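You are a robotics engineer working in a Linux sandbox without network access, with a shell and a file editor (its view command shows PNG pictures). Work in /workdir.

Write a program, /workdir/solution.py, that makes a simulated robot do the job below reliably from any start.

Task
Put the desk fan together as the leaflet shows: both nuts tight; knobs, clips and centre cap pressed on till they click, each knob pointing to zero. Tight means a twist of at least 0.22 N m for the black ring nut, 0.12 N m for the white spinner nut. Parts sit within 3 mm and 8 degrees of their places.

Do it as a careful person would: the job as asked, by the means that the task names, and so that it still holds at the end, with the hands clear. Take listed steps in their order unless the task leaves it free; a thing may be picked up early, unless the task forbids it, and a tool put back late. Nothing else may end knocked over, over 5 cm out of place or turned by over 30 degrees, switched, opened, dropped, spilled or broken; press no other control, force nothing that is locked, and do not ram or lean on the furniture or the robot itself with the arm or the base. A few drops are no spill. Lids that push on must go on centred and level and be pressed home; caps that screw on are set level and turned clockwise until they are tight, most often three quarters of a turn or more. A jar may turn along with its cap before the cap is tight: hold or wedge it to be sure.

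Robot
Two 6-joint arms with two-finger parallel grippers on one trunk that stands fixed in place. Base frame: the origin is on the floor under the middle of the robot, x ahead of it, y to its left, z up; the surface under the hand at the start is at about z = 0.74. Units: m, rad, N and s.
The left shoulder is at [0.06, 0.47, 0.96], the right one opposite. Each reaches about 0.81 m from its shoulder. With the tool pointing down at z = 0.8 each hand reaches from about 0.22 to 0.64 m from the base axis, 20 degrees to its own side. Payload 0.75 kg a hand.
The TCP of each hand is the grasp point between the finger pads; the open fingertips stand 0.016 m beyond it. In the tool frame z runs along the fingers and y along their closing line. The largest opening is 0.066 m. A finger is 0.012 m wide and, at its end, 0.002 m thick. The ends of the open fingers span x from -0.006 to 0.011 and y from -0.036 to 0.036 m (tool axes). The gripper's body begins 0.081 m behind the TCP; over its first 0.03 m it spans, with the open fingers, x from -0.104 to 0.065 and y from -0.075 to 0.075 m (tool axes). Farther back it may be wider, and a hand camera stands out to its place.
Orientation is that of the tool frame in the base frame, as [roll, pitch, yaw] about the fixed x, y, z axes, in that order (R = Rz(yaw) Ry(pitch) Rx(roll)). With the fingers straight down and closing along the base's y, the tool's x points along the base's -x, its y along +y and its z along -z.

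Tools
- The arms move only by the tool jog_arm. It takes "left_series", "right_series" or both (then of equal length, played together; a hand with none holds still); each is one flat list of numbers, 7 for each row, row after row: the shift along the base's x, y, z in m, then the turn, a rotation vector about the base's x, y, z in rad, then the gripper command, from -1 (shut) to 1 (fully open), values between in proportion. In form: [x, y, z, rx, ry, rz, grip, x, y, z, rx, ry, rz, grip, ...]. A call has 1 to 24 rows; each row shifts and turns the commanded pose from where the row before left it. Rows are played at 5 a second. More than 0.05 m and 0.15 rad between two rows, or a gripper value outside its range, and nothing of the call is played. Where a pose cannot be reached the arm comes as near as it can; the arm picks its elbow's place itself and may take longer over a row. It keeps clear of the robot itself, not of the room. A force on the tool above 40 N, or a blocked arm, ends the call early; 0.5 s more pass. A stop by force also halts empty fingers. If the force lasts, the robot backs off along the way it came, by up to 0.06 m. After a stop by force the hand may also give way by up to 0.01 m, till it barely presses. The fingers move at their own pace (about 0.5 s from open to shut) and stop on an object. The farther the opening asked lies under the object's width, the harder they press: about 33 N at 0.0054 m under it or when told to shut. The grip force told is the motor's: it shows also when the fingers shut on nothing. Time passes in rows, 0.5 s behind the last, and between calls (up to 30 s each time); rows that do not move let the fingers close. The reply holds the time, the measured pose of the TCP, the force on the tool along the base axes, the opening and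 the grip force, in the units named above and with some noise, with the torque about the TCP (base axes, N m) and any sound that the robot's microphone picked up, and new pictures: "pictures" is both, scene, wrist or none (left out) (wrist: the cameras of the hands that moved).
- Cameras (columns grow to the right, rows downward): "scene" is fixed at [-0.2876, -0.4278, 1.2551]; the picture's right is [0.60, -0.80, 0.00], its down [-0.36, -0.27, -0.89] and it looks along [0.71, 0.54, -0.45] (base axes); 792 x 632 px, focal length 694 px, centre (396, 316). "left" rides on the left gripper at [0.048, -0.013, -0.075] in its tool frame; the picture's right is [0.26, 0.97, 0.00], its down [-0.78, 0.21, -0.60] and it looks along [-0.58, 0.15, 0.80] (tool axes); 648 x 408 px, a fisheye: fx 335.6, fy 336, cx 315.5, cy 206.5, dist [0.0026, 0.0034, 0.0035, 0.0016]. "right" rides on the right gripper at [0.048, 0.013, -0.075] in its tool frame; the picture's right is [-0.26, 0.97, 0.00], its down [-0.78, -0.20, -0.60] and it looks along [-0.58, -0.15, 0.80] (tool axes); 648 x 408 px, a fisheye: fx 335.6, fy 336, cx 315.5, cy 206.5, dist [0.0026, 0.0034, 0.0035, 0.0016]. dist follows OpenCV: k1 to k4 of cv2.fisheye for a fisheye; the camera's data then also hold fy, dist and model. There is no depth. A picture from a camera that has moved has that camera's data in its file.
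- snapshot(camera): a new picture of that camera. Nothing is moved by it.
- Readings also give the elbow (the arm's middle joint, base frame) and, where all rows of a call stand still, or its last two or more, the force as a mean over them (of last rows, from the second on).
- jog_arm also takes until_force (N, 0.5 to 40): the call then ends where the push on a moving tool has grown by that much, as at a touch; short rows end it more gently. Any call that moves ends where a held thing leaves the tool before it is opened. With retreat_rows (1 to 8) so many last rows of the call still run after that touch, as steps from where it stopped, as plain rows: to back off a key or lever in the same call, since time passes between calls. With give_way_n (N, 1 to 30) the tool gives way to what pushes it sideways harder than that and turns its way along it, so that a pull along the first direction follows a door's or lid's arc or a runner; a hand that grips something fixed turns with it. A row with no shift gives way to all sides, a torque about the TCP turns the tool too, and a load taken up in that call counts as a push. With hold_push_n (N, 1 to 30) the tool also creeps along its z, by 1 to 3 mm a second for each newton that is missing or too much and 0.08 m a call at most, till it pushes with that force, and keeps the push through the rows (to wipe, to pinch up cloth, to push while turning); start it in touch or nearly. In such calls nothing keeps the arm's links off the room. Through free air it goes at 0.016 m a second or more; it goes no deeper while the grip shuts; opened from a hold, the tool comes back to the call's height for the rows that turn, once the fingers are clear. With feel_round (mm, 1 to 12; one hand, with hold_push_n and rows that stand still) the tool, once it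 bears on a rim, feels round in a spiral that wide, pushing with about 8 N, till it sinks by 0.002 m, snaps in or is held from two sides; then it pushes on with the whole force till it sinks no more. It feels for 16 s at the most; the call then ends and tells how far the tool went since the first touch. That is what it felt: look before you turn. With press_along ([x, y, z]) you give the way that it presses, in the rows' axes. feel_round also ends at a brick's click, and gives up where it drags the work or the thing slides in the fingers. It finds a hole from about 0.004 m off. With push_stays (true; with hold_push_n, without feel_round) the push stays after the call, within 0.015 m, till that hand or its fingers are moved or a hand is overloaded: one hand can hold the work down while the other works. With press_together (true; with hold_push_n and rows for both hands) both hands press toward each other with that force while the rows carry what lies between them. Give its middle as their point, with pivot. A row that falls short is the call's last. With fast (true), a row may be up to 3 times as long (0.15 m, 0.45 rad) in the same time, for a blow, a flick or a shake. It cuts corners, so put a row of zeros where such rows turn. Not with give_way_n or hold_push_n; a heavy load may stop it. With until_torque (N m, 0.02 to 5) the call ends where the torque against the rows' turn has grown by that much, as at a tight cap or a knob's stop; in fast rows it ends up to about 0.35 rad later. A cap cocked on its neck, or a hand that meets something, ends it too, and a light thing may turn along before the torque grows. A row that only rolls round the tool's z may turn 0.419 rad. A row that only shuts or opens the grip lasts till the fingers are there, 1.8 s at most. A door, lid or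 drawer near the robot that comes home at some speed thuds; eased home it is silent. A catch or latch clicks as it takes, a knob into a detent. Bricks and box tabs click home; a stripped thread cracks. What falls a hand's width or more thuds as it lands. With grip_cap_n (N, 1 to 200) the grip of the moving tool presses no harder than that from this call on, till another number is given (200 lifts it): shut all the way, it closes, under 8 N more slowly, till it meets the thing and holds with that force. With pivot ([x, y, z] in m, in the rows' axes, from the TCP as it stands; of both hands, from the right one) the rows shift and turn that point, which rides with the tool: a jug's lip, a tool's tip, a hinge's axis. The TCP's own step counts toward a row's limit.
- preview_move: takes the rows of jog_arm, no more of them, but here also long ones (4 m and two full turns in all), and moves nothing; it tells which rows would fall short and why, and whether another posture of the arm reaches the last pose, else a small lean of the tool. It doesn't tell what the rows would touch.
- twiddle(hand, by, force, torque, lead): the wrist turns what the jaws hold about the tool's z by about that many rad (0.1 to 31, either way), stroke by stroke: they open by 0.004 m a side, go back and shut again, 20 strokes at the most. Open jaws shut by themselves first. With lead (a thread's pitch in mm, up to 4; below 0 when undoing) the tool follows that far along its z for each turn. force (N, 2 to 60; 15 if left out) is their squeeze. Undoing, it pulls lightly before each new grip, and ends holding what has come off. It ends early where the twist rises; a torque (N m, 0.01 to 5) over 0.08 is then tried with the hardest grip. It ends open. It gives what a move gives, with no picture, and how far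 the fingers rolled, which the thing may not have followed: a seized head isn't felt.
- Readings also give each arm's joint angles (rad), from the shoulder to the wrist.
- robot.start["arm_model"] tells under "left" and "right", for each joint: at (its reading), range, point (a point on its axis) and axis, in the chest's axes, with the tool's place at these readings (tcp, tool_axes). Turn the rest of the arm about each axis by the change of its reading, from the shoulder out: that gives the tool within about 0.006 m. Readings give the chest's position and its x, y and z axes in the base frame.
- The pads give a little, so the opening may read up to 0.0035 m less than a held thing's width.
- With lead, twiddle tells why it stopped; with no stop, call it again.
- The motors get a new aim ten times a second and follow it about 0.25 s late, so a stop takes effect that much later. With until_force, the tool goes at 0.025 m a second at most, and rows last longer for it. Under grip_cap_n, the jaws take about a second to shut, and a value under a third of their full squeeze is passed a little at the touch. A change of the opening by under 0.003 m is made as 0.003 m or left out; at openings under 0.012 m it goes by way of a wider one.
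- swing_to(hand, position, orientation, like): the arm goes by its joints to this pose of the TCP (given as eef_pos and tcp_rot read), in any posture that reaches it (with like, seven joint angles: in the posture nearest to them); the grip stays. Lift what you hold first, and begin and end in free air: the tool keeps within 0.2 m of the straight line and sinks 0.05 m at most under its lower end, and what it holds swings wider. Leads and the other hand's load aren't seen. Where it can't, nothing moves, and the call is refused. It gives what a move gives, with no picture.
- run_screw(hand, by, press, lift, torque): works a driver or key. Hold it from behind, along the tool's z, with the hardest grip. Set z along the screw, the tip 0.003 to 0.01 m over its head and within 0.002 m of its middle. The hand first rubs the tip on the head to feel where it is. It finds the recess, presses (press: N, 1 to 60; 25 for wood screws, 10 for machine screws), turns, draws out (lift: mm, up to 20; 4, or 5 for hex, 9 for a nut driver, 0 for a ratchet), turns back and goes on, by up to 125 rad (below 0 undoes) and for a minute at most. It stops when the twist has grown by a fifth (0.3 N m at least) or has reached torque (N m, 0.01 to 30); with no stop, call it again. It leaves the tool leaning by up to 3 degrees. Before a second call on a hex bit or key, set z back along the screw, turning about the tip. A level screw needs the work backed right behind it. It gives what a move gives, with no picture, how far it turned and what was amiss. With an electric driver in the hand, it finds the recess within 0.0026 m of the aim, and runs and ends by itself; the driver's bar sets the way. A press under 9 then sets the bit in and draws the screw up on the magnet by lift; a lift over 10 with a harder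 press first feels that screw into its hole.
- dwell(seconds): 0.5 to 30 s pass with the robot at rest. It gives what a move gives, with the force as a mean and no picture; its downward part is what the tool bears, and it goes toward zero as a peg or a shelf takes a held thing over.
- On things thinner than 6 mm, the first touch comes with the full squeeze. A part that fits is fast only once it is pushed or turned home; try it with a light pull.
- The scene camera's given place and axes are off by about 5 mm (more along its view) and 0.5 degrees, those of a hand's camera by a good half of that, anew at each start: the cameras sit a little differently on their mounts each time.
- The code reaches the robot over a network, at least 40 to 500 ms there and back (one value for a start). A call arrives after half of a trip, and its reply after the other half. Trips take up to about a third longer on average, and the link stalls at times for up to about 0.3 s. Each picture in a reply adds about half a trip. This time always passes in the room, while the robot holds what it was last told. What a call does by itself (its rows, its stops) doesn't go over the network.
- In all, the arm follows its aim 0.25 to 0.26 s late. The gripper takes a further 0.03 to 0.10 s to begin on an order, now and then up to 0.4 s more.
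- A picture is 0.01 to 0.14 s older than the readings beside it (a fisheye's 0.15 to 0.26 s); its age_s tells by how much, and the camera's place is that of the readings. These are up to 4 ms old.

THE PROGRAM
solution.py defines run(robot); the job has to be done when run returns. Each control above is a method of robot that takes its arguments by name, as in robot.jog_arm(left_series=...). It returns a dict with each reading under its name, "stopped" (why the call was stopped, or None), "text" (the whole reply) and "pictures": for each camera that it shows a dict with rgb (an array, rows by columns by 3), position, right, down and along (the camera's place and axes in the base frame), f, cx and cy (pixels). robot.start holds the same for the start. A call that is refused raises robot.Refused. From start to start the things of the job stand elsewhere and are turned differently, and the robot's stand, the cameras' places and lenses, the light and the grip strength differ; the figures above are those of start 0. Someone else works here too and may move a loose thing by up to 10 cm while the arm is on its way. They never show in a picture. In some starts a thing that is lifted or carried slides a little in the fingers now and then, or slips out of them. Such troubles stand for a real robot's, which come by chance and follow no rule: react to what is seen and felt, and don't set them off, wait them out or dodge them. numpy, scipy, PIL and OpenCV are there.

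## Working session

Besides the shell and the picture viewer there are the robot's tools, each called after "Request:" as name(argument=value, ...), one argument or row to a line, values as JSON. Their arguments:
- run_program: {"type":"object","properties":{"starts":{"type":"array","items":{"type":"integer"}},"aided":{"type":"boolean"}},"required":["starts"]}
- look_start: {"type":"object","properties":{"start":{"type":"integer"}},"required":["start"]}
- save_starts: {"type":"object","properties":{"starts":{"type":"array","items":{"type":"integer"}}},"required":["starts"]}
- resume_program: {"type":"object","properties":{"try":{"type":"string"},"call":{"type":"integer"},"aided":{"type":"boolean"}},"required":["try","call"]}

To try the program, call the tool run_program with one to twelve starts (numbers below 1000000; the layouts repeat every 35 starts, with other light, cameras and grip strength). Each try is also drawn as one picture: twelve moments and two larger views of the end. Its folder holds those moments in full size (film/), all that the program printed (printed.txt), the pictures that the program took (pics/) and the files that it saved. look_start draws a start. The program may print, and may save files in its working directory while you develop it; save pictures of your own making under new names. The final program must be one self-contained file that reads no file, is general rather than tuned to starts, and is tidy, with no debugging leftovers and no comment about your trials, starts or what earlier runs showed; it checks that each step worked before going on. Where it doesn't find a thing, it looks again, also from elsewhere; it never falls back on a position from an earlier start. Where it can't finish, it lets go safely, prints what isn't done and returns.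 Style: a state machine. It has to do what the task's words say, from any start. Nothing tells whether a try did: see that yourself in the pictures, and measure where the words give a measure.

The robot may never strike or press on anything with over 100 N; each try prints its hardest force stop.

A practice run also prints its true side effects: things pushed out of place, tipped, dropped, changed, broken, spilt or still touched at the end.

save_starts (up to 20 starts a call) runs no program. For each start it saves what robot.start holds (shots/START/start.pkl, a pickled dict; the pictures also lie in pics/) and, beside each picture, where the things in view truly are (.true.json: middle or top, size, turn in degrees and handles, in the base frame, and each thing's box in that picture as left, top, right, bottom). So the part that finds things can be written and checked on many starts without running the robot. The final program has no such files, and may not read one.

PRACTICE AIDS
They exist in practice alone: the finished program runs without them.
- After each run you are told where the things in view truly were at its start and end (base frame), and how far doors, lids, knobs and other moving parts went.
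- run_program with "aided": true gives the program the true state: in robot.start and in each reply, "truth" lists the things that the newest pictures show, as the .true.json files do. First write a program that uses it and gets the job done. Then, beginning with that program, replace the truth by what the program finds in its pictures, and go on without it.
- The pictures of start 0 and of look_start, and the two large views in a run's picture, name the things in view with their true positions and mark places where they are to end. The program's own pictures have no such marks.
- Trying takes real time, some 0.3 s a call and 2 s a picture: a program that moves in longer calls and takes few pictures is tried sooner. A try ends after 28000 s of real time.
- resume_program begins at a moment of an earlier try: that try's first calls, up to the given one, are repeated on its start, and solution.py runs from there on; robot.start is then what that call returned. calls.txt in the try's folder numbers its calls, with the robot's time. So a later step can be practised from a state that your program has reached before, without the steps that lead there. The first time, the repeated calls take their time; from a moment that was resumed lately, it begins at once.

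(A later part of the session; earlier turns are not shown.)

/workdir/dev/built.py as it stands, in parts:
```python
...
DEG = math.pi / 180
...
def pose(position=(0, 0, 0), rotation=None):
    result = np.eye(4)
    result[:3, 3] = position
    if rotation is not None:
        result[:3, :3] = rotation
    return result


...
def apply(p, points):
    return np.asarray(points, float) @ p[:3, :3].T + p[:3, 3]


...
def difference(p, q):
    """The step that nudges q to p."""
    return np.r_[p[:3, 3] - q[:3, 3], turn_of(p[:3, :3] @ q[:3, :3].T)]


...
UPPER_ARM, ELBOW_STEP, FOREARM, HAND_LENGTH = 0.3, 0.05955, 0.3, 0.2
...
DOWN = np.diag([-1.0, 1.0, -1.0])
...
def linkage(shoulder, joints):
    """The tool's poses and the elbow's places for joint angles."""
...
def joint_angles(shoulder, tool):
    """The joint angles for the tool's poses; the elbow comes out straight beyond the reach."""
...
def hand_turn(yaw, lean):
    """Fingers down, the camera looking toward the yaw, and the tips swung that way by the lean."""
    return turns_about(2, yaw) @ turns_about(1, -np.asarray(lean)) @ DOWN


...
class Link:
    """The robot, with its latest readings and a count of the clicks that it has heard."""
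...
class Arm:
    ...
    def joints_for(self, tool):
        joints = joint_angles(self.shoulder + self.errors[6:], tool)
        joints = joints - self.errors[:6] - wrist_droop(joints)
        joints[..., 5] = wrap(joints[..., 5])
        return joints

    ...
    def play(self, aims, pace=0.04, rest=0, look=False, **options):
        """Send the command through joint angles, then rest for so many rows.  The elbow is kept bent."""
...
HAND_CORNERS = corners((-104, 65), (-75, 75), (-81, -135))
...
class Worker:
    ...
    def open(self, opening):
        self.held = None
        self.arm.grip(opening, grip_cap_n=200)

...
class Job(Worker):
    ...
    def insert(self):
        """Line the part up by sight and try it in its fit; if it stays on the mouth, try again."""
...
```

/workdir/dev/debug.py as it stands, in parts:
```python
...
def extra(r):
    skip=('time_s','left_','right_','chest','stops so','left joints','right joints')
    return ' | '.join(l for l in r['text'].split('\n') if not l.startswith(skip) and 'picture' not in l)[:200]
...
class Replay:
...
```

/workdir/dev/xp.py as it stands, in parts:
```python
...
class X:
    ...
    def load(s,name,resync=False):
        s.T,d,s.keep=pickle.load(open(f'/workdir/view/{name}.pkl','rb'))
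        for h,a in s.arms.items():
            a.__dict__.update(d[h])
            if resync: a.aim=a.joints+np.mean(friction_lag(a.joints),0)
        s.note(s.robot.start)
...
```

```bash
cd /workdir; cat > dev/t_body.py <<'E'
import sys,re; sys.path.insert(0,'/workdir/dev')
from debug import *
log=pickle.load(open('/workdir/runs/043_start101/log.pkl','rb'))
sh=np.array([0.06,-0.47,0.96])
cfg=[(y,z,yaw,lean) for y in (-.35,-.2,-.1,0,.07) for z in (.77,.92) for yaw,lean in ((0,0),(0,30),(0,48),(60,0),(60,40),(120,0),(180,0),(180,-30),(-60,0),(-60,30))]
out=[]
for (path,t),c in zip(log,cfg):
    m=re.search(r'\(row (\d+): ([^;]*); short by ([\d.]+) m',t)
    if not m: print(c,'ok' if 'short' not in t else t[:100]); continue
    r=int(m.group(1))-1; T=path[r].copy()
    if 'body' in m.group(2):
        s=float(m.group(3)); T[0,3]+=s
        q=joint_angles(sh,T); tool,el=linkage(sh,q); w=T[:3,3]-T[:3,2]*HAND_LENGTH
        hc=apply(T,HAND_CORNERS); 
        print(c,'row',r,'short',s,'tcp',T[:3,3]*1e3,'wrist',w*1e3,'elbow',el*1e3,'handminx',hc[np.argmin(hc[:,0])]*1e3)
    else: print(c,r,m.group(2))
E
python dev/t_body.py
```

```text
(-0.35, 0.77, 0, 0) row 16 short 0.006 tcp [ 206. -350.  770.] wrist [ 206. -350.  970.] elbow [ 128.5 -413.7 1252.7] handminx [ 141. -425.  851.]
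(-0.35, 0.77, 0, 30) row 11 short 0.013 tcp [ 275.5 -350.   770. ] wrist [ 175.5 -350.   943.2] elbow [ 145.3 -381.4 1240. ] handminx [ 151.7 -425.   854.4]
(-0.35, 0.77, 0, 48) 3 joint 6 at its end (1 is at the shoulder)
(-0.35, 0.77, 60, 0) row 13 short 0.006 tcp [ 243.5 -350.   770. ] wrist [ 243.5 -350.   970. ] elbow [ 147.7 -412.6 1247.3] handminx [ 146.  -368.8  851. ]
(-0.35, 0.77, 60, 40) 10 joint 6 at its end (1 is at the shoulder)
(-0.35, 0.77, 120, 0) row 13 short 0.006 tcp [ 243.5 -350.   770. ] wrist [ 243.5 -350.   970. ] elbow [ 147.7 -412.6 1247.3] handminx [ 126.5 -297.4  851. ]
(-0.35, 0.77, 180, 0) row 16 short 0.009 tcp [ 209. -350.  770.] wrist [ 209. -350.  970.] elbow [ 130.  -413.6 1252.3] handminx [ 105. -425.  851.]
(-0.35, 0.77, 180, -30) row 6 short 0.011 tcp [ 336. -350.  770.] wrist [ 236.  -350.   943.2] elbow [ 173.2 -392.8 1233.4] handminx [ 178.4 -425.   834.9]
(-0.35, 0.77, -60, 0) row 13 short 0.006 tcp [ 243.5 -350.   770. ] wrist [ 243.5 -350.   970. ] elbow [ 147.7 -412.6 1247.3] handminx [ 146.  -331.2  851. ]
(-0.35, 0.77, -60, 30) row 11 short 0.007 tcp [ 269.5 -350.   770. ] wrist [ 219.5 -263.4  943.2] elbow [ 154.6 -347.5 1223.8] handminx [ 142.7 -280.3  854.4]
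(-0.35, 0.92, 0, 0) ok
(-0.35, 0.92, 0, 30) ok
(-0.35, 0.92, 0, 48) row 18 short 0.009 tcp [ 184. -350.  920.] wrist [  35.4 -350.  1053.8] elbow [  81.6 -575.4 1246.3] handminx [  40.2 -425.   962. ]
(-0.35, 0.92, 60, 0) ok
(-0.35, 0.92, 60, 40) row 19 short 0.012 tcp [ 174.5 -350.   920. ] wrist [ 110.2 -461.3 1073.2] elbow [-175.2 -510.6 1151.2] handminx [  41.3 -430.8  981.6]
(-0.35, 0.92, 120, 0) ok
(-0.35, 0.92, 180, 0) ok
(-0.35, 0.92, 180, -30) ok
(-0.35, 0.92, -60, 0) ok
(-0.35, 0.92, -60, 30) ok
(-0.2, 0.77, 0, 0) row 16 short 0.007 tcp [ 207. -200.  770.] wrist [ 207. -200.  970.] elbow [ 132.2 -337.4 1226. ] handminx [ 142. -275.  851.]
(-0.2, 0.77, 0, 30) row 11 short 0.014 tcp [ 276.5 -200.   770. ] wrist [ 176.5 -200.   943.2] elbow [ 126.6 -315.6 1215.5] handminx [ 152.7 -275.   854.4]
(-0.2, 0.77, 0, 48) row 8 short 0.004 tcp [ 304. -200.  770.] wrist [ 155.4 -200.   903.8] elbow [ 126.7 -281.2 1191.2] handminx [ 160.2 -275.   812. ]
(-0.2, 0.77, 60, 0) row 13 short 0.005 tcp [ 242.5 -200.   770. ] wrist [ 242.5 -200.   970. ] elbow [ 149.9 -337.  1220.3] handminx [ 145.  -218.8  851. ]
(-0.2, 0.77, 60, 40) row 10 short 0.005 tcp [ 280. -200.  770.] wrist [ 215.7 -311.3  923.2] elbow [ 175.4 -352.4 1217.6] handminx [ 146.8 -280.8  831.6]
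(-0.2, 0.77, 120, 0) row 13 short 0.006 tcp [ 243.5 -200.   770. ] wrist [ 243.5 -200.   970. ] elbow [ 150.4 -337.  1220.1] handminx [ 126.5 -147.4  851. ]
(-0.2, 0.77, 180, 0) row 16 short 0.005 tcp [ 205. -200.  770.] wrist [ 205. -200.  970.] elbow [ 131.2 -337.4 1226.3] handminx [ 101. -275.  851.]
(-0.2, 0.77, 180, -30) row 6 short 0.011 tcp [ 336. -200.  770.] wrist [ 236.  -200.   943.2] elbow [ 158.3 -319.2 1207.3] handminx [ 178.4 -275.   834.9]
(-0.2, 0.77, -60, 0) row 13 short 0.005 tcp [ 242.5 -200.   770. ] wrist [ 242.5 -200.   970. ] elbow [ 149.9 -337.  1220.3] handminx [ 145.  -181.2  851. ]
(-0.2, 0.77, -60, 30) row 11 short 0.008 tcp [ 270.5 -200.   770. ] wrist [ 220.5 -113.4  943.2] elbow [ 146.2 -278.5 1182.4] handminx [ 143.7 -130.3  854.4]
(-0.2, 0.92, 0, 0) ok
(-0.2, 0.92, 0, 30) ok
(-0.2, 0.92, 0, 48) ok
(-0.2, 0.92, 60, 0) ok
(-0.2, 0.92, 60, 40) ok
(-0.2, 0.92, 120, 0) ok
(-0.2, 0.92, 180, 0) ok
(-0.2, 0.92, 180, -30) ok
(-0.2, 0.92, -60, 0) ok
(-0.2, 0.92, -60, 30) ok
(-0.1, 0.77, 0, 0) row 16 short 0.007 tcp [ 207. -100.  770.] wrist [ 207. -100.  970.] elbow [ 133.  -286.2 1193.3] handminx [ 142. -175.  851.]
(-0.1, 0.77, 0, 30) row 11 short 0.014 tcp [ 276.5 -100.   770. ] wrist [ 176.5 -100.   943.2] elbow [ 122.6 -271.1 1183.7] handminx [ 152.7 -175.   854.4]
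(-0.1, 0.77, 0, 48) row 8 short 0.01 tcp [ 310. -100.  770.] wrist [ 161.4 -100.   903.8] elbow [ 120.8 -248.1 1161.5] handminx [ 166.2 -175.   812. ]
(-0.1, 0.77, 60, 0) row 13 short 0.006 tcp [ 243.5 -100.   770. ] wrist [ 243.5 -100.   970. ] elbow [ 151.3 -286.  1186.6] handminx [ 146.  -118.8  851. ]
(-0.1, 0.77, 60, 40) 10 joint 6 at its end (1 is at the shoulder)
(-0.1, 0.77, 120, 0) row 13 short 0.006 tcp [ 243.5 -100.   770. ] wrist [ 243.5 -100.   970. ] elbow [ 151.3 -286.  1186.6] handminx [126.5 -47.4 851. ]
(-0.1, 0.77, 180, 0) row 16 short 0.005 tcp [ 205. -100.  770.] wrist [ 205. -100.  970.] elbow [ 132.  -286.2 1193.6] handminx [ 101. -175.  851.]
(-0.1, 0.77, 180, -30) row 6 short 0.011 tcp [ 336. -100.  770.] wrist [ 236.  -100.   943.2] elbow [ 153.8 -272.9 1174.2] handminx [ 178.4 -175.   834.9]
(-0.1, 0.77, -60, 0) row 13 short 0.006 tcp [ 243.5 -100.   770. ] wrist [ 243.5 -100.   970. ] elbow [ 151.3 -286.  1186.6] handminx [146.  -81.2 851. ]
(-0.1, 0.77, -60, 30) row 11 short 0.008 tcp [ 270.5 -100.   770. ] wrist [220.5 -13.4 943.2] elbow [ 143.6 -232.3 1133.4] handminx [143.7 -30.3 854.4]
(-0.1, 0.92, 0, 0) ok
(-0.1, 0.92, 0, 30) ok
(-0.1, 0.92, 0, 48) ok
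(-0.1, 0.92, 60, 0) ok
(-0.1, 0.92, 60, 40) ok
(-0.1, 0.92, 120, 0) ok
(-0.1, 0.92, 180, 0) ok
(-0.1, 0.92, 180, -30) ok
(-0.1, 0.92, -60, 0) ok
(-0.1, 0.92, -60, 30) ok
(0, 0.77, 0, 0) row 16 short 0.007 tcp [207.   0. 770.] wrist [207.   0. 970.] elbow [ 133.5 -235.  1141.4] handminx [142. -75. 851.]
(0, 0.77, 0, 30) row 11 short 0.014 tcp [276.5   0.  770. ] wrist [176.5   0.  943.2] elbow [ 120.6 -225.3 1133.2] handminx [152.7 -75.  854.4]
(0, 0.77, 0, 48) row 10 short 0.009 tcp [284.   0. 770.] wrist [135.4   0.  903.8] elbow [ 101.7 -209.9 1115.5] handminx [140.2 -75.  812. ]
(0, 0.77, 60, 0) row 13 short 0.005 tcp [242.5   0.  770. ] wrist [242.5   0.  970. ] elbow [ 151.3 -234.8 1132.9] handminx [145.  -18.8 851. ]
(0, 0.77, 60, 40) 7 joint 4, 6 at its end (1 is at the shoulder)
(0, 0.77, 120, 0) row 13 short 0.006 tcp [243.5   0.  770. ] wrist [243.5   0.  970. ] elbow [ 151.8 -234.8 1132.6] handminx [126.5  52.6 851. ]
(0, 0.77, 180, 0) row 16 short 0.005 tcp [205.   0. 770.] wrist [205.   0. 970.] elbow [ 132.5 -235.  1141.8] handminx [101. -75. 851.]
(0, 0.77, 180, -30) row 6 short 0.011 tcp [336.   0. 770.] wrist [236.    0.  943.2] elbow [ 151.2 -226.4 1120.9] handminx [178.4 -75.  834.9]
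(0, 0.77, -60, 0) row 13 short 0.005 tcp [242.5   0.  770. ] wrist [242.5   0.  970. ] elbow [ 151.3 -234.8 1132.9] handminx [145.   18.8 851. ]
(0, 0.77, -60, 30) 0 joint 2 at its end (1 is at the shoulder)
(0, 0.92, 0, 0) ok
(0, 0.92, 0, 30) ok
(0, 0.92, 0, 48) ok
(0, 0.92, 60, 0) ok
(0, 0.92, 60, 40) ok
(0, 0.92, 120, 0) ok
(0, 0.92, 180, 0) ok
(0, 0.92, 180, -30) ok
(0, 0.92, -60, 0) ok
(0, 0.92, -60, 30) 0 the arm is stretched
(0.07, 0.77, 0, 0) 0 joint 2 at its end (1 is at the shoulder)
(0.07, 0.77, 0, 30) row 11 short 0.014 tcp [276.5  70.  770. ] wrist [176.5  70.  943.2] elbow [ 119.7 -193.2 1075.5] handminx [152.7  -5.  854.4]
(0.07, 0.77, 0, 48) row 10 short 0.009 tcp [284.  70. 770.] wrist [135.4  70.  903.8] elbow [ 100.  -183.7 1060. ] handminx [140.2  -5.  812. ]
(0.07, 0.77, 60, 0) 0 joint 2 at its end (1 is at the shoulder)
(0.07, 0.77, 60, 40) row 10 short 0.005 tcp [280.  70. 770.] wrist [215.7 -41.3 923.2] elbow [ 144.6 -237.  1139.2] handminx [146.8 -10.8 831.6]
(0.07, 0.77, 120, 0) 0 joint 2 at its end (1 is at the shoulder)
(0.07, 0.77, 180, 0) 0 joint 2 at its end (1 is at the shoulder)
(0.07, 0.77, 180, -30) row 6 short 0.011 tcp [336.  70. 770.] wrist [236.   70.  943.2] elbow [ 149.9 -194.1 1056.6] handminx [178.4  -5.  834.9]
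(0.07, 0.77, -60, 0) 0 joint 2 at its end (1 is at the shoulder)
(0.07, 0.77, -60, 30) 0 joint 2 at its end (1 is at the shoulder)
(0.07, 0.92, 0, 0) 0 the arm is stretched
(0.07, 0.92, 0, 30) ok
(0.07, 0.92, 0, 48) ok
(0.07, 0.92, 60, 0) 0 the arm is stretched
(0.07, 0.92, 60, 40) ok
(0.07, 0.92, 120, 0) 0 the arm is stretched
(0.07, 0.92, 180, 0) 0 the arm is stretched
(0.07, 0.92, 180, -30) ok
(0.07, 0.92, -60, 0) 0 the arm is stretched
(0.07, 0.92, -60, 30) 0 the arm is stretched
```

```bash
cd /workdir; cat > dev/x_body.py <<'E'
import sys; sys.path.insert(0,'/workdir/dev')
from debug import *
def run(robot):
    link=Link(robot); arm=Arm(link,'right'); other=Arm(link,'left'); log=[]
    other.play([other.joints_for(pose((0.28,0.42,1.02),DOWN))])
    here=linkage(arm.shoulder,arm.aim)[0]
    for y in (-.2,0.02):
      for x in (.16,.19,.22,.245,.27,.295):
        for yaw,lean in ((0,0),(0,20),(0,34),(0,48),(60,30),(90,0),(180,0),(180,-15),(180,-30),(-60,30),(120,-20),(0,-20)):
            path=[pose((x,y,z),hand_turn(yaw*DEG,lean*DEG)) for z in np.arange(.93,.75,-.008)]
            rows=[[*difference(b,a),0] for a,b in zip([here]+path,path)]
            try: t=robot.preview_move(right_series=np.ravel(rows).tolist())['text']
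            except robot.Refused as e: t=str(e)
            log.append(((x,y,yaw,lean),path,t))
    pickle.dump(log,open('log.pkl','wb'))
E
cat solution.py
```

```text
import sys; sys.path.insert(0,'/workdir/dev')
from x_body import run
```

Request:
run_program(
  starts=[101],
)

```text
start 101: the program ran to its end; ended at 16 s after 145 calls; force stops 0; side effects: none; picture: runs/044_start101/film.png
truly, at the start (base frame, m): desk fan stand middle [0.535, -0.01, 0.82], turned -7.0 degrees; small white guard middle [0.52, 0.162, 0.772], turned -90.0 degrees; hub spacer middle [0.329, 0.297, 0.752], turned -20.0 degrees; small orange propeller middle [0.348, 0.171, 0.758], turned -90.0 degrees; small teal guard middle [0.558, -0.203, 0.77], turned 84.0 degrees; black speed knob middle [0.433, -0.064, 0.756], turned 176.0 degrees; red timer knob middle [0.296, -0.021, 0.756], turned -173.0 degrees; black ring nut middle [0.561, 0.343, 0.753], turned 128.0 degrees; white spinner nut middle [0.273, 0.075, 0.755], turned 7.0 degrees; rim clip middle [0.37, -0.181, 0.754], turned -27.0 degrees; rim clip middle [0.412, -0.27, 0.754], turned 164.0 degrees; rim clip middle [0.427, -0.423, 0.754], turned -15.0 degrees; rim clip middle [0.418, -0.134, 0.754], turned -10.0 degrees; centre cap middle [0.484, -0.331, 0.755], turned -179.0 degrees; grey work board middle [0.44, -0.043, 0.744], turned -90.0 degrees
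truly, at the end (base frame, m): desk fan stand middle [0.535, -0.01, 0.82], turned -7.0 degrees; small white guard middle [0.52, 0.162, 0.772], turned -90.0 degrees; hub spacer middle [0.329, 0.297, 0.752], turned -20.0 degrees; small orange propeller middle [0.348, 0.171, 0.758], turned -90.0 degrees; small teal guard middle [0.558, -0.203, 0.77], turned 84.0 degrees; black speed knob middle [0.433, -0.064, 0.756], turned 176.0 degrees; red timer knob middle [0.296, -0.021, 0.756], turned -173.0 degrees; black ring nut middle [0.561, 0.343, 0.753], turned 128.0 degrees; white spinner nut middle [0.273, 0.075, 0.755], turned 7.0 degrees; rim clip middle [0.37, -0.181, 0.754], turned -27.0 degrees; rim clip middle [0.412, -0.27, 0.754], turned 164.0 degrees; rim clip middle [0.427, -0.423, 0.754], turned -15.0 degrees; rim clip middle [0.418, -0.134, 0.754], turned -10.0 degrees; centre cap middle [0.484, -0.331, 0.755], turned -179.0 degrees; grey work board middle [0.44, -0.043, 0.744], turned -90.0 degrees; purple plug middle [0.543, 0.441, 0.746], turned 90.0 degrees
```

```bash
cd /workdir; cat > dev/t_body.py <<'E'
import sys,re; sys.path.insert(0,'/workdir/dev')
from debug import *
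log=pickle.load(open('/workdir/runs/044_start101/log.pkl','rb'))
sh=np.array([0.06,-0.47,0.96])
T={}
for c,path,t in log:
    m=re.search(r'\(row (\d+): ([^;]*); short by ([\d.]+) m',t)
    if not m: v='  ok'
    elif 'body' in m.group(2): v='%4.0f'%((path[int(m.group(1))-1][2,3]+float(m.group(3)))*1e3)
    else: v='   ?'
    T.setdefault((c[1],c[2],c[3]),[]).append(v)
print('x',(.16,.19,.22,.245,.27,.295))
for k in sorted(T,key=lambda k:k[1:]): print('%18s'%str(k),*T[k])
E
python dev/t_body.py
```

```text
x (0.16, 0.19, 0.22, 0.245, 0.27, 0.295)
   (-0.2, -60, 30)  855  855  839  813  770   ok
   (0.02, -60, 30)  855  855  839    ?    ?    ?
    (-0.2, 0, -20)  853  848   ok   ok   ok   ok
    (0.02, 0, -20)  853  848   ok   ok   ok   ok
      (-0.2, 0, 0)  851  834  765   ok   ok   ok
      (0.02, 0, 0)  853  838  765   ok   ok   ok
     (-0.2, 0, 20)  855  836  798  789   ok   ok
     (0.02, 0, 20)  855  837  798  789   ok   ok
     (-0.2, 0, 34)  855  838  815  810  806   ok
     (0.02, 0, 34)  855  839  815  810  806   ok
     (-0.2, 0, 48)  854  841  831  831  830  775
     (0.02, 0, 48)  854  841  831  831  830  770
    (-0.2, 60, 30)  854  854  839  814  769   ok
    (0.02, 60, 30)  854  854  839  813  769   ok
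     (-0.2, 90, 0)  852  852  833  764   ok   ok
     (0.02, 90, 0)  852  852  833  764   ok   ok
  (-0.2, 120, -20)  852  852  835  804   ok   ok
  (0.02, 120, -20)  852  852  835  804   ok   ok
  (-0.2, 180, -30)  852  835  809  806  806  806
  (0.02, 180, -30)  852  835  809  806  806  806
  (-0.2, 180, -15)  853  831  772  772  772  772
  (0.02, 180, -15)  853  831  772  772  772  772
    (-0.2, 180, 0)  853  823   ok   ok   ok   ok
    (0.02, 180, 0)  853  823   ok   ok   ok   ok
```

```bash
cd /workdir; grep -h -E "twist|stroke" runs/037_start24/log.txt | cut -c1-60 | head -60 | paste - - ; python - <<'E'
import json,glob,os
n=0
for d in sorted(glob.glob('/workdir/shots/*'),key=lambda s:int(os.path.basename(s))):
    seen={}
    for f in glob.glob(d+'/pics/*.true.json'):
        T=json.load(open(f)); T=T if isinstance(T,list) else T.get('things',T)
        for t in T:
            if t.get('tilt',0)>5: seen[(t['name'],round(t['centre'][0],2),round(t['centre'][1],2))]=t['tilt']
    n+=1
    if seen: print(os.path.basename(d),seen)
print(n)
E
```

```text
[300]   first stroke 95.1 F=[ 4.2 -6.8  7.9] gap=38.4 TRUE-s	[313]   stroke 1 98.1 2.49 F=[ 3.8 -5.9  7.9] gap=39.1 
[326]   stroke 2 97.6 2.49 F=[-4.9  8.1  3.9] gap=39.5 	[333]   stroke 3 96.7 2.49 F=[-1.   1.6  7.6] gap=38.4 
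[341]   stroke 4 95.9 2.49 F=[-1.1  0.9  4. ] gap=39.1 	[347]   stroke 5 95.3 2.49 F=[-0.7  0.6  7. ] gap=39.5 
[360]   stroke 6 95.1 2.49 F=[-6.5  8.1  1.8] gap=38.4 	[369]   stroke 7 94.4 -0.24 F=[-1.3  2.1  0.1] gap=38.8 
[371]   twist -0.051 -0.242 F=[-6.3  9.7  2.1] gap=38.0 	[372]   twist 0.088 -0.21 F=[-7.8 11.8  1.5] gap=38.0 
[373]   twist 0.072 -0.167 F=[-4.8  4.4  2.5] gap=38.0 	[374]   twist 0.142 -0.126 F=[-3.6  6.8  2.9] gap=38.0 
[375]   twist 0.124 -0.098 F=[-3.5  4.4  1.8] gap=38.0 	[376]   twist 0.163 -0.057 F=[-1.   0.6  4.2] gap=38.0 
[377]   twist 0.244 -0.033 F=[-4.2  4.3  2.1] gap=38.0 	[378]   twist 0.244 -0.015 F=[ 0.2 -2.   5.7] gap=38.0 
[379]   twist 0.26 0.001 F=[-0.9 -0.1  3.8] gap=38.0 	[380]   twist 0.26 0.016 F=[-1.1  1.   2.7] gap=38.0 
[381]   twist 0.299 0.034 F=[-4.7  6.9  0.5] gap=38.0 	[382]   twist 0.276 0.045 F=[-2.   0.6  2.5] gap=38.0 
[396]   stroke 8 93.9 -2.44 F=[ 5.8 -9.   2.7] gap=39.5 	[398]   twist -0.101 -2.451 F=[ 3.2 -3.   0.7] gap=38.8 
[399]   twist 0.113 -2.425 F=[-3.6  4.   0.9] gap=38.8 	[400]   twist 0.164 -2.394 F=[-5.4  6.4 -0.5] gap=38.8 
[401]   twist 0.125 -2.365 F=[-4.7  5.7  0.2] gap=38.8 	[402]   twist 0.198 -2.329 F=[-4.7  5.6  1.9] gap=38.8 
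[403]   twist 0.216 -2.307 F=[-4.2  5.4  0.2] gap=38.8 	[404]   twist 0.223 -2.29 F=[-0.2  0.4  2.2] gap=38.8 
[405]   twist 0.304 -2.268 F=[-0.7 -0.5  2.5] gap=38.8 	[406]   twist 0.274 -2.262 F=[ 1.  -0.9  1.4] gap=38.8 
[407]   twist 0.304 -2.247 F=[-5.1  5.7  1. ] gap=38.8 	[408]   twist 0.333 -2.233 F=[-5.   6.5  0.8] gap=38.8 
[533]   first stroke 139.3 F=[-0.8  0.8  5.9] gap=22.8 TRUE-	[549]   stroke 1 141.2 2.49 F=[ 0.7 -1.1  5.2] gap=23.6 
[555]   stroke 2 140.8 2.5 F=[-7.1  9.5  0.3] gap=23.6 	[563]   stroke 3 139.6 2.49 F=[ 2.7 -5.8  7. ] gap=23.2 
[576]   stroke 4 138.7 2.49 F=[-7.1 10.5  2.3] gap=23.6 	[589]   stroke 5 137.7 2.49 F=[-2.3  2.3  5.4] gap=23.6 
[597]   stroke 6 136.8 2.5 F=[-5.2  7.   0.3] gap=23.2 	[610]   stroke 7 135.8 0.27 F=[-2.1  4.  -1.1] gap=22.8 
[612]   twist -0.075 0.268 F=[-6.6 10.1  0.2] gap=22.0 	[613]   twist 0.136 0.289 F=[-7.9 11.3 -0.2] gap=22.0 
[614]   twist 0.189 0.309 F=[-2.5  4.2  4.2] gap=22.0 	[615]   twist 0.213 0.314 F=[-5.1  7.2  2. ] gap=22.0 
0 {('black speed knob', 0.27, -0.01): 31, ('white spinner nut', 0.38, 0.45): 30}
2 {('small orange propeller', 0.62, 0.25): 11, ('purple plug', 0.54, 0.34): 90}
3 {('black ring nut', 0.56, 0.35): 20}
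4 {('black speed knob', 0.27, 0.13): 34}
5 {('black ring nut', 0.48, 0.55): 15}
7 {('black speed knob', 0.31, 0.35): 29}
8 {('black ring nut', 0.32, 0.55): 17}
9 {('black ring nut', 0.64, 0.29): 15}
10 {('black ring nut', 0.45, 0.35): 18}
13 {('black speed knob', 0.27, 0.09): 29, ('white spinner nut', 0.63, 0.18): 36}
15 {('red timer knob', 0.41, -0.35): 26, ('white spinner nut', 0.27, 0.15): 32}
16 {('black ring nut', 0.64, 0.43): 16, ('centre cap', 0.27, -0.24): 20}
17 {('black speed knob', 0.27, 0.3): 24, ('centre cap', 0.53, -0.39): 25}
19 {('black speed knob', 0.27, 0.11): 35, ('black ring nut', 0.62, 0.35): 16}
21 {('black ring nut', 0.33, 0.35): 17}
22 {('black speed knob', 0.35, 0.45): 33, ('red timer knob', 0.27, -0.16): 24, ('black ring nut', 0.59, 0.44): 21}
24 {('white spinner nut', 0.47, 0.46): 28}
25 {('black ring nut', 0.59, 0.45): 16, ('rim clip', 0.27, -0.07): 90, ('centre cap', 0.28, -0.13): 22}
26 {('red timer knob', 0.28, 0.1): 25, ('black ring nut', 0.43, 0.35): 19, ('purple plug', 0.54, 0.44): 90}
27 {('purple plug', 0.54, 0.34): 90}
30 {('black ring nut', 0.29, 0.45): 17, ('rim clip', 0.65, -0.09): 180}
32 {('hub spacer', 0.4, 0.46): 90}
33 {('centre cap', 0.33, 0.04): 20}
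35
```

```bash
cd /workdir; sed -n 95,290p src/g_finding.py
```

```text
            best = np.unravel_index(np.argmax(score), score.shape)
            options.append((score[best], yaw, MAP[0, 0] + (middle + spin @ (best - middle)) * CELL))
        _, yaw, centre = max(options, key=lambda option: option[0])
        self.pose = pose([*centre, BOARD_Z], rot_z(yaw))

    def local(self, points):
        return (np.asarray(points)[..., :2] - self.pose[:2, 3]) @ self.pose[:2, :2]

    def inset(self, points):
        """How far inside the board's edge these points lie."""
        return (BOARD_HALF - np.abs(self.local(points))).min(-1)

    def near(self, points):
        """Which points lie on the board or beside it, short of the leaflet behind."""
        return (self.inset(points) > -0.16) & (np.abs(self.local(points)[..., 0] + 0.015) < BOARD_HALF[0] + 0.055)

    def ground(self, points):
        return np.where(self.inset(points) > -3 * MM, BOARD_Z, TABLE_Z)

    def outward(self, point):
        """The heading of the nearest edge."""
        local = self.local(point)
        axis = np.argmin(BOARD_HALF - np.abs(local))
        return heading(self.pose[:2, axis] * np.sign(local[axis]))


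def lying(kind, place, rotation, ground):
    """The pose of a part, turned so, whose middle is over the place and whose foot is at that height."""
    where = pose([*place, 0] - rotation[:, 2] * kind.height / 2, rotation)
    return raised(where, ground - apply(where, kind.skin)[:, 2].min())


def ways_to_lie(kind, place, board):
    """Groups of poses in which such a part may rest at the place, each with how far it may tilt
    from them and how likely it is."""
    spins = [rot_z(yaw * DEG) for yaw in range(0, 1 if kind.small else kind.period, 15)]
    inset = board.inset(place)
    grounds = [z for z, near in ((BOARD_Z, inset > -10 * MM), (TABLE_Z, inset < 10 * MM - 0.8 * kind.radius)) if near]
    groups = [([lying(kind, place, spin, z) for spin in spins], 0.5 * DEG, 1.0) for z in grounds]
    if -kind.radius - 10 * MM < inset < 10 * MM:
        out = board.outward(place)
        least = math.asin(min((BOARD_Z - TABLE_Z) / (2 * kind.radius), 1))
        tips = [rot_z(out) @ rot_y(tilt) for tilt in least * np.array([1.1, 1.5, 1.9]) if tilt < 50 * DEG]
        groups.append(([lying(kind, place, tip @ spin, TABLE_Z) for tip in tips for spin in spins], 4 * DEG, 0.93))
    if kind.small:
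        sides = [rot_z(yaw * DEG) @ rot_y(90 * DEG) for yaw in range(0, 180, 20)]
        groups.append(([lying(kind, place, side, board.ground(place)) for side in sides], 1 * DEG, 0.85))
    return groups


def spun(where, kind, step):
    """The pose turned about its own axis through all that the kind's symmetry leaves open."""
    return [where @ round_about(yaw) for yaw in range(0, kind.period or 1, step)]


def pointed(view, where):
    """A knob's pose, turned so that its y runs along the light mark on its top."""
    turns = spun(where, SPEED_KNOB, 5)
    mark = np.linspace((0, 3, 16), (0, 9.5, 16), 6) * MM
    pixels = np.array([view.project(apply(inverse(view.pose) @ turned, mark)) for turned in turns])
    light = view.colours(pixels)[..., 1] * view.sees(pixels.reshape(-1, 2)).reshape(pixels.shape[:2])
    return turns[np.argmax(light.mean(1))]


def pin_down(view, kind, guesses, shift, twist, reach=0.0, blockers=()):
    """Like sight, and with a second search for the turn about the axis where small marks alone show it."""
    fit = sight(view, kind.body, guesses, shift, twist, reach, blockers)
    if kind in KNOBS:
        return sight(view, kind.body, [pointed(view, fit.pose)], shift, twist, 0.0, blockers)
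    if kind.small or not reach:
        return fit
    again = sight(view, kind.body, spun(fit.pose, kind, kind.period // 18), shift, twist, 5 * MM, blockers)
    return max(fit, again, key=lambda fit: fit.support)


def end_for_end(views, kind, where):
    """The pose, turned over if the end that shows best says so: the blind hole is in the underside."""
    ends = [(sense * unit(apply(inverse(where), view.pose[:3, 3]) - z * UP)[2], sense, z, view)
            for view in views for z, sense in ((kind.height - 0.8 * MM, 1), (0.0, -1))]
    facing, sense, z, view = max(ends, key=lambda end: end[0])
    if kind not in (*KNOBS, SPINNER_NUT, CLIP, CAP) or facing < 0.35:
        return where
    seen = sight(view, kind.body, [where], 4 * MM, 1 * DEG, 7 * MM)
    rings = [lifted(rounded_outline(*[share * kind.radius] * 3, 12)[0], z) for share in (0.12, 0.65)]
    centre, around = (view.colours(view.project(apply(seen.where, ring))).mean(1) + 5 for ring in rings)
    hollow = np.median(centre) < 0.76 * np.quantile(around, 0.3)
    return where @ pose(kind.height * UP, DOWN) if seen.support > 0.45 and hollow == (sense > 0) else where


def examine(views, kind, place, board, reach, blockers=()):
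    """How such a part lies near the place, as these pictures show it."""
    options = []
    for guesses, tilt, odds in ways_to_lie(kind, place, board):
        fits = [pin_down(view, kind, guesses, (reach, reach, 1 * MM), (tilt, tilt, 10 * DEG), reach, blockers) for view in views]
        best = max(fits, key=lambda fit: fit.support)
        apart = np.mean([min(norm(Thing(kind, fit.pose).middle - Thing(kind, best.pose).middle), 8 * MM) for fit in fits])
        options.append((np.mean([fit.support for fit in fits]) * odds - apart / (25 * MM), best))
    return max(options, key=lambda option: option[0])[1]


def best_views(views, kind, place):
    """The pictures that show most of such a part at the place, the nearest and fullest first."""
    points = kind.skin[::7] + [*place, BOARD_Z]
    shares = {view: view.sees(view.project(apply(inverse(view.pose), points))).mean() for view in views}
    return sorted((view for view in views if shares[view] > (0.95 if kind.small else 0.5)),
                  key=lambda view: norm(view.pose[:3, 3] - points.mean(0)) / shares[view])


def find_things(views, kinds, board, known=()):
    """The parts of these kinds that the pictures show besides those that are known.  Larger ones
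    are sought first, since a piece of one may look like a smaller one."""
    things, maps = [], likelihoods(views, kinds, board)
    find_things.options = []  # DEBUG
    for kind in sorted(maps, key=lambda kind: -kind.radius):
        others = [*known, *things]
        blockers = [(thing.kind.body, thing.pose) for thing in others if not thing.kind.small]
        options = []
        for place, score in peaks(maps[kind] * board.near(MAP), min(2 * kind.radius, 50 * MM), 20):
            if score < 0.3 * kind.small or sum(support > 0.75 for support, _ in options) >= kinds.count(kind):
                break
            showing = best_views(views, kind, place)[:3]
            if showing and not any(thing.covers(place) for thing in others):
                fit = examine(showing, kind, place, board, 7 * MM if kind.small else 30 * MM, blockers)
                options.append((fit.support * (0.5 + 0.6 * score if kind.small else 1), Thing(kind, fit.pose)))
                find_things.options.append((options[-1][1], fit.support, score))  # DEBUG
        options.sort(key=lambda option: -option[0])
        things += [thing for support, thing in options[:kinds.count(kind)] if support > 0.55]
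    return things


def level_at(x, y, yaw):
    return pose([x, y, BOARD_Z], rot_z(yaw))


def find_landmarks(views, board):
    """The stand and the guards on the board, from cameras that may be some degrees off."""
    marks = []
    find_landmarks.log = []  # DEBUG
    for kind, scores in likelihoods(views, (STAND, *GUARDS), board).items():
        for place, _ in peaks(scores, 70 * MM, 5):
            fits = [pin_down(view, kind, spun(level_at(*place, 0), kind, 15), 20 * MM, (3 * DEG, 3 * DEG, 10 * DEG), 55 * MM)
                    for view in best_views(views, kind, place)[:3]]
            best = max(fits, key=lambda fit: fit.support, default=Fit(None))
            find_landmarks.log.append((kind.name[:5], [round(f.support, 2) for f in fits]))  # DEBUG
            if best.support > 0.56:
                marks.append(Thing(kind, level_at(*best.pose[:2, 3], yaw_of(best.pose))))
                break
    return marks


class Gauge:
    """Finds each arm's joint offsets from how large parts that stand on the board show in its pictures."""

    def __init__(self, arms):
        self.arms, self.sightings = arms, []
        self.places = np.zeros((0, 3))

    def misses(self, x, sightings):
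        errors, places = dict(zip(self.arms, x[:18].reshape(2, 9))), x[18:].reshape(-1, 3)
        rows = [(errors[arm] - USUAL_ERRORS) / np.repeat([0.04, 2 * MM, 4 * MM], [6, 2, 1]) for arm in self.arms]
        rows.append((places - self.places).ravel())
        for arm, joints, number, where, weight in sightings:
            camera = arm.tool_at(joints, errors[arm]) @ arm.mount
            miss = weight @ difference(inverse(camera) @ level_at(*places[number]), where)
            rows.append(miss / (1 + miss @ miss / 40) ** 0.25)
        return np.concatenate(rows)

    def add(self, marks, views, doubt):
        """Take these pictures of the marks into account.  The marks may lie off by the doubt."""
        first = len(self.places)
        self.places = np.r_[self.places, [[*mark.pose[:2, 3], yaw_of(mark.pose)] for mark in marks]]
        for reach in (doubt, 8 * MM):
            twist, sightings = reach / 0.5, list(self.sightings)
            for number, mark in enumerate(marks, first):
                for view in best_views(views, mark.kind, mark.pose[:2, 3]):
                    guesses = [mark.pose @ pose(rotation=rot_z(yaw)) for yaw in (0, -twist, twist)]
                    fit = sight(view, mark.kind.body, guesses, reach / 2, twist, reach)
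                    if fit.support > 0.55 and fit.count > 150:
                        weight = np.linalg.cholesky(np.linalg.inv(fit.covariance + spread_of(0.3 * MM, 0.002))).T
                        sightings.append((view.arm, view.joints, number, fit.where, weight))
            x = np.r_[self.arms[0].errors, self.arms[1].errors, self.places.ravel()]
            x = least_squares(self.misses, x, x_scale=0.01, args=(sightings,), max_nfev=15).x
            self.arms[0].errors, self.arms[1].errors = x[:18].reshape(2, 9)
            self.places = x[18:].reshape(-1, 3)
            for mark, place in zip(marks, self.places[first:]):
                mark.pose = level_at(*place)
            for view in views:
                view.arm.locate(view)
        self.sightings = sightings

    @property
    def sure(self):
        return all(sum(sighting[0] is arm for sighting in self.sightings) >= 3 for arm in self.arms)
```

```bash
cd /workdir; sed -n 45,180p src/c_view.py; sed -n 120,150p dev/debug.py
```

```text
        pixels = np.asarray(pixels, np.float32)
        grid = pixels.reshape(-1, 1, 2) if pixels.ndim < 3 else pixels.reshape(len(pixels), -1, 2)
        found = cv2.remap(self.smooth, grid, None, cv2.INTER_LINEAR, borderMode=cv2.BORDER_REPLICATE)
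        return found.reshape(pixels.shape[:-1] + (3,)) / np.float32(256)


# For each look, the mix of log colours that falls where an edge is crossed from the inside.
FALLING = np.array([[0, 0, 0], [0.2, 0.3, 0.5], [-0.4, -0.4, -0.2], [-1, 0.5, 0.5], [1, 0, -1]], np.float32)


def edge_strength(inner, outer, looks):
    """How strongly the colours on the two sides speak of an edge with that look."""
    mean = (inner + outer).sum(-1) / 6
    strength = norm(inner - outer, axis=-1) / np.sqrt(mean + 12)
    fall = np.einsum("n...c,nc->n...", np.log((inner + 12) / (outer + 12)), FALLING[looks])
    plain = (looks == ANY).reshape((-1,) + (1,) * (fall.ndim - 1))
    return np.where(plain | (fall > 0), strength, 0)


class Outline:
    """The edges of a body as they should lie in a picture.  `blockers` are (body, pose) pairs."""

    def __init__(self, view, body, where, blockers=()):
        points, tangents, outward, looks = body.edges(inverse(where)[:3, 3])
        points = apply(where, points)
        seen = view.sees(view.project(points))
        for other, other_where in blockers:
            back = inverse(other_where)
            seen[seen] = ~other.hides(apply(back, points[seen]), back[:3, 3], 1.0 * MM)
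        self.points, self.looks = points[seen], looks[seen]
        self.pixels = view.project(self.points)
        self.slopes = np.stack([view.project(self.points + 1e-5 * axis) - self.pixels for axis in np.eye(3)], 2) / 1e-5
        tangents, outward = (np.einsum("nij,nj->ni", self.slopes, v[seen] @ where[:3, :3].T) for v in (tangents, outward))
        normals = tangents[:, ::-1] * [1, -1] / np.maximum(norm(tangents, axis=1), 1e-9)[:, None]
        self.normals = normals * np.where((normals * outward).sum(1) < 0, -1, 1)[:, None]

    def __len__(self):
        return len(self.points)

    def profiles(self, view, reach, step=0.5):
        """Offsets along the normals, in pixels, and the edge strength at each."""
        span = round(1 / step)
        offsets = np.arange(-round(reach / step) - span, round(reach / step) + span + 1) * step
        colours = view.colours(self.pixels[:, None] + offsets[:, None] * self.normals[:, None])
        return offsets[span:-span], edge_strength(colours[:, :-2 * span], colours[:, 2 * span:], self.looks)

    def match(self, view, spread):
        """For each point, how far off the likeliest edge lies along its normal, and how sure that is."""
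        offsets, strength = self.profiles(view, 2.5 * spread + 1)
        before, middle, after = strength[:, :-2], strength[:, 1:-1], strength[:, 2:]
        sure = np.where((middle > before) & (middle >= after), middle ** 2 / (middle ** 2 + 1.5), 0)
        best = np.argmax(sure * np.exp(-0.5 * (offsets[1:-1] / (1.5 * spread)) ** 2), axis=1)
        pick = np.arange(len(self)), best
        curve = np.minimum(before[pick] - 2 * middle[pick] + after[pick], -1e-6)
        shift = np.clip(0.5 * (before[pick] - after[pick]) / curve, -1, 1)
        return offsets[1:-1][best] + shift * (offsets[1] - offsets[0]), sure[pick]

    def jacobian(self, origin):
        """How the points move along their normals for a step of the body in the camera's frame."""
        by_shift = np.einsum("ni,nij->nj", self.normals, self.slopes)
        return np.c_[by_shift, np.cross(self.points - origin, by_shift)]


class Fit:
    """A pose in the camera's frame, its covariance, and the share of the edges that bear it out."""

    def __init__(self, where, covariance=None, support=0.0, count=0):
        self.where, self.covariance, self.support, self.count = where, covariance, support, count


def spread_of(shift, twist, axes=None):
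    """Covariance of a pose from standard deviations along the given axes."""
    frame = np.kron(np.eye(2), np.eye(3) if axes is None else axes)
    return frame @ np.diag(np.r_[np.resize(shift, 3), np.resize(twist, 3)] ** 2) @ frame.T


def fit_edges(view, body, where, expected, covariance, blockers=(), spreads=(4, 3, 2, 1.5, 1, 0.8, 0.8)):
    """Draw the body's pose onto the picture's edges, held by what is expected of it."""
    prior = np.linalg.inv(covariance)
    fit = Fit(where, covariance)
    for spread in spreads:
        outline = Outline(view, body, where, blockers)
        if len(outline) < 8:
            return Fit(where, covariance)
        offsets, sure = outline.match(view, spread)
        jacobian = outline.jacobian(where[:3, 3])
        wanted = difference(expected, where)
        step = np.zeros(6)
        for _ in range(4):
            misses = offsets - jacobian @ step
            weights = sure / (1 + (misses / spread) ** 2) ** 2 / max(spread, 1.0) ** 2
            information = jacobian.T @ (jacobian * weights[:, None]) + prior
            step = np.linalg.solve(information, jacobian.T @ (weights * offsets) + prior @ wanted)
        where = nudged(where, step)
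        support = float(np.mean(sure * np.exp(-0.5 * (offsets - jacobian @ step) ** 2)))
        fit = Fit(where, np.linalg.inv(information), support, len(outline))
    return fit


def slide(view, body, where, reach, blockers=()):
    """Search the picture round a pose for the best match of the body's outline, by turning the
    camera.  Returns the score and the pose."""
    outline = Outline(view, body, where, blockers)
    if len(outline) < 8:
        return 0.0, where
    chosen = np.unique(np.linspace(0, len(outline) - 1, 160).astype(int))
    stride = max(1.5, reach / 12)
    line = np.arange(-math.ceil(reach / stride), math.ceil(reach / stride) + 1) * stride
    shifts = np.stack(np.meshgrid(line, line), -1).reshape(-1, 2)
    pixels = outline.pixels[chosen, None] + shifts
    across = outline.normals[chosen, None] * (0.6 + 0.6 * stride)
    strength = edge_strength(view.colours(pixels - across), view.colours(pixels + across), outline.looks[chosen])
    scores = (strength ** 2 / (strength ** 2 + 6)).mean(0)
    best = np.argmax(scores)
    middle = outline.pixels.mean(0)
    swing = turn_between(view.rays(middle), view.rays(middle + shifts[best]))
    return float(scores[best]), pose(rotation=swing) @ where


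def sight(view, body, guesses, shift, twist, reach=0.0, blockers=(), tries=3):
    """The best fit near any of the guessed poses, all in the base frame.  Shift and twist say how
    far it may be from its guess, and the reach how far round each guess the picture is searched."""
    back = inverse(view.pose)
    blockers = [(other, back @ where) for other, where in blockers]
    covariance = spread_of(shift, twist, back[:3, :3])
    starts = [(0.0, back @ guess, back @ guess) for guess in guesses]
    if reach:
        pixels = reach * view.focal[0] / norm(starts[0][1][:3, 3])
        starts = [(*slide(view, body, guess, pixels, blockers), guess) for _, _, guess in starts]
        starts = sorted(starts, key=lambda start: -start[0])[:tries]
    fits = [fit_edges(view, body, start, guess, covariance, blockers) for _, start, guess in starts]
    best = max(fits, key=lambda fit: fit.support)
    best.pose = view.pose @ best.where
    return best
            if s.R[s.n][1]!=name or s.R[s.n][2].get('pictures')!=kw.get('pictures'): raise Replay.End(f'diverged at {s.n}: {name} vs {s.R[s.n][1]}')
            return s.reply(s.n)
        return call
def snapshot(run,n):
    f=[f for f in sorted(glob.glob(run+'/snap/*.pkl'),key=lambda f:(os.path.basename(f)[:4],os.path.getmtime(f))) if int(os.path.basename(f)[:4])<=n][-1]
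    r=Replay(run,int(os.path.basename(f)[:4]),10**9); job,state,r.T=restore(f,r,r.latest()); job.OV='/workdir/view/ov'
    return job,state,r
if __name__=='__main__':
    import debug
    job,state,r=debug.snapshot(sys.argv[1],int(sys.argv[2])); r.until=int(sys.argv[3])
    try: job.run(getattr(job,state))
    except debug.Replay.End as e: print(e)
```

```bash
cd /workdir; cat > dev/t_sup.py <<'E'
import re,glob,sys,numpy as np,collections
D=collections.defaultdict(list)
for f in glob.glob(f'/workdir/runs/{sys.argv[1]}_*/log.txt'):
    kind=state=None
    for l in open(f):
        if 'PLAN' in l: kind=l.split('PLAN ')[1][:5]
        m=re.search(r'== (\w+)',l)
        if m: state=m.group(1)
        m=re.search(r'\]   (fan|on fan|held) sup ([\d.]+)/(\d+)',l)
        if m and state in('rehearse','offer','insert','inspect','catch_thread'): D[kind,'offer' if state=='insert' else state,m.group(1)].append((float(m.group(2)),int(m.group(3))))
for k in sorted(D):
    a=np.array(D[k]); print('%-32s'%str(k),len(a),np.quantile(a[:,0],[0,.1,.5,1]).round(2),np.quantile(a[:,1],[0,.1,.5,1]).astype(int))
E
python dev/t_sup.py 039
```

```text
('clip ', 'inspect', 'fan')      3 [0.67 0.67 0.69 0.72] [74 77 89 94]
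('clip ', 'inspect', 'on fan')   3 [0.29 0.36 0.66 0.66] [41 41 41 41]
('clip ', 'offer', 'fan')        12 [0.54 0.7  0.73 0.76] [ 44  49  75 129]
('clip ', 'offer', 'held')       12 [0.36 0.5  0.66 0.89] [25 25 29 30]
('prope', 'inspect', 'fan')      8 [0.12 0.14 0.34 0.69] [232 269 304 324]
('prope', 'inspect', 'on fan')   8 [0.22 0.25 0.4  0.77] [134 141 155 197]
('prope', 'offer', 'fan')        41 [0.08 0.11 0.3  0.6 ] [ 12 309 380 465]
('prope', 'offer', 'held')       41 [0.56 0.62 0.71 0.78] [174 175 184 191]
('ring ', 'catch_thread', 'fan') 39 [0.68 0.71 0.75 0.78] [195 203 223 255]
('ring ', 'catch_thread', 'on fan') 39 [0.6  0.65 0.74 0.81] [ 95  95 112 128]
('ring ', 'inspect', 'fan')      11 [0.62 0.63 0.7  0.78] [215 237 273 294]
('ring ', 'inspect', 'on fan')   11 [0.74 0.75 0.82 0.91] [ 93  93  97 108]
('ring ', 'offer', 'fan')        27 [0.75 0.76 0.79 0.84] [184 194 217 255]
('ring ', 'offer', 'held')       27 [0.73 0.79 0.82 0.87] [ 97  97 100 108]
('space', 'inspect', 'fan')      8 [0.55 0.58 0.7  0.81] [336 350 378 415]
('space', 'inspect', 'on fan')   8 [0.77 0.78 0.8  0.85] [54 54 56 77]
('space', 'offer', 'fan')        24 [0.54 0.58 0.73 0.83] [261 278 348 423]
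('space', 'offer', 'held')       24 [0.52 0.61 0.7  0.85] [ 95  95  99 104]
('speed', 'inspect', 'fan')      12 [0.64 0.65 0.7  0.78] [165 218 310 374]
('speed', 'inspect', 'on fan')   12 [0.73 0.81 0.84 0.88] [ 80  80  90 106]
('speed', 'offer', 'fan')        24 [0.6  0.62 0.67 0.84] [ 97 152 270 309]
('speed', 'offer', 'held')       24 [0.6  0.73 0.78 0.83] [77 77 79 90]
('spinn', 'catch_thread', 'fan') 16 [0.24 0.62 0.81 0.84] [169 175 186 208]
('spinn', 'catch_thread', 'on fan') 16 [0.24 0.48 0.8  0.87] [52 68 68 68]
('spinn', 'inspect', 'fan')      3 [0.14 0.15 0.19 0.84] [178 180 188 204]
('spinn', 'inspect', 'on fan')   3 [0.21 0.24 0.34 0.75] [46 46 49 61]
('spinn', 'offer', 'fan')        9 [0.84 0.85 0.86 0.88] [160 164 170 205]
('spinn', 'offer', 'held')       9 [0.8  0.8  0.84 0.88] [36 36 38 39]
('teal ', 'inspect', 'fan')      1 [0.77 0.77 0.77 0.77] [42 42 42 42]
('teal ', 'inspect', 'on fan')   1 [0.7 0.7 0.7 0.7] [80 80 80 80]
('teal ', 'offer', 'fan')        9 [0.45 0.47 0.5  0.56] [ 91 144 172 227]
('teal ', 'offer', 'held')       9 [0.66 0.68 0.69 0.71] [113 113 114 114]
('teal ', 'rehearse', 'fan')     1 [0.81 0.81 0.81 0.81] [311 311 311 311]
('timer', 'inspect', 'fan')      9 [0.59 0.6  0.66 0.72] [180 339 395 437]
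('timer', 'inspect', 'on fan')   9 [0.75 0.77 0.79 0.85] [ 80  80  92 106]
('timer', 'offer', 'fan')        36 [0.57 0.57 0.63 0.71] [156 163 306 377]
('timer', 'offer', 'held')       36 [0.62 0.68 0.73 0.79] [77 78 79 82]
('white', 'inspect', 'fan')      8 [0.55 0.57 0.62 0.65] [112 203 335 455]
('white', 'inspect', 'on fan')   8 [0.75 0.76 0.79 0.86] [142 149 213 298]
('white', 'offer', 'fan')        72 [0.48 0.52 0.6  0.73] [ 51 136 324 498]
('white', 'offer', 'held')       72 [0.69 0.75 0.82 0.86] [151 157 179 291]
('white', 'rehearse', 'fan')     8 [0.66 0.67 0.74 0.81] [244 319 467 613]
```

```bash
cd /workdir; cat > dev/t_txt.py <<'E'
import sys,re,collections; sys.path.insert(0,'/workdir/dev')
from debug import *
C=collections.Counter(); ex={}
for run in sorted(glob.glob(f'/workdir/runs/{sys.argv[1]}_*')):
    R=Replay(run,0,10**9).R
    for n,(_,name,kw,d) in R.items():
        for l in d['text'].split('\n'):
            if l.startswith(('time_s','left_','right_','chest','stops so','left joints','right joints')) or 'picture' in l: continue
            k=re.sub(r'[-\d.]+','#',l)[:260]; C[k]+=1; ex.setdefault(k,[]).append((run[-3:],n))
for k,c in C.most_common(): print(c,k,ex[k][:3])
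E
python dev/t_txt.py 039
```

```text
160 taken [('100', 124), ('100', 128), ('100', 167)]
146 right hand out of reach, approached as far as the arm can: row # (row #: the arm would meet the robot's body; short by # m and # rad) [('101', 472), ('101', 473), ('101', 474)]
18 heard: snap [('100', 148), ('100', 180), ('100', 609)]
13 stopped in row # (left hand): the torque grew by the amount asked; the commanded pose is now the measured one [('100', 318), ('100', 490), ('101', 393)]
5 left hand out of reach, approached as far as the arm can: row # (row #: the arm would meet the robot's body; short by # m and # rad) [('101', 561), ('101', 657), ('106', 399)]
4 heard: thud [('100', 670), ('104', 559), ('106', 371)]
2 stopped in row # (left hand): the force on the tool passed its limit at # N (the readings are from after the stop); the commanded pose is now the measured one [('101', 436), ('105', 621)]
1 stopped in row # (right hand): the force on the tool passed its limit at # N (the readings are from after the stop); the commanded pose is now the measured one [('101', 705)]
1 the right tool went since the first touch: [#, #, #] [('102', 311)]
1 stopped in row # (right hand): it sank and bears again, or is held from two sides; the commanded pose is now the measured one [('102', 311)]
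1 stopped in row # (left hand): the held thing left the tool; the commanded pose is now the measured one [('102', 653)]
```

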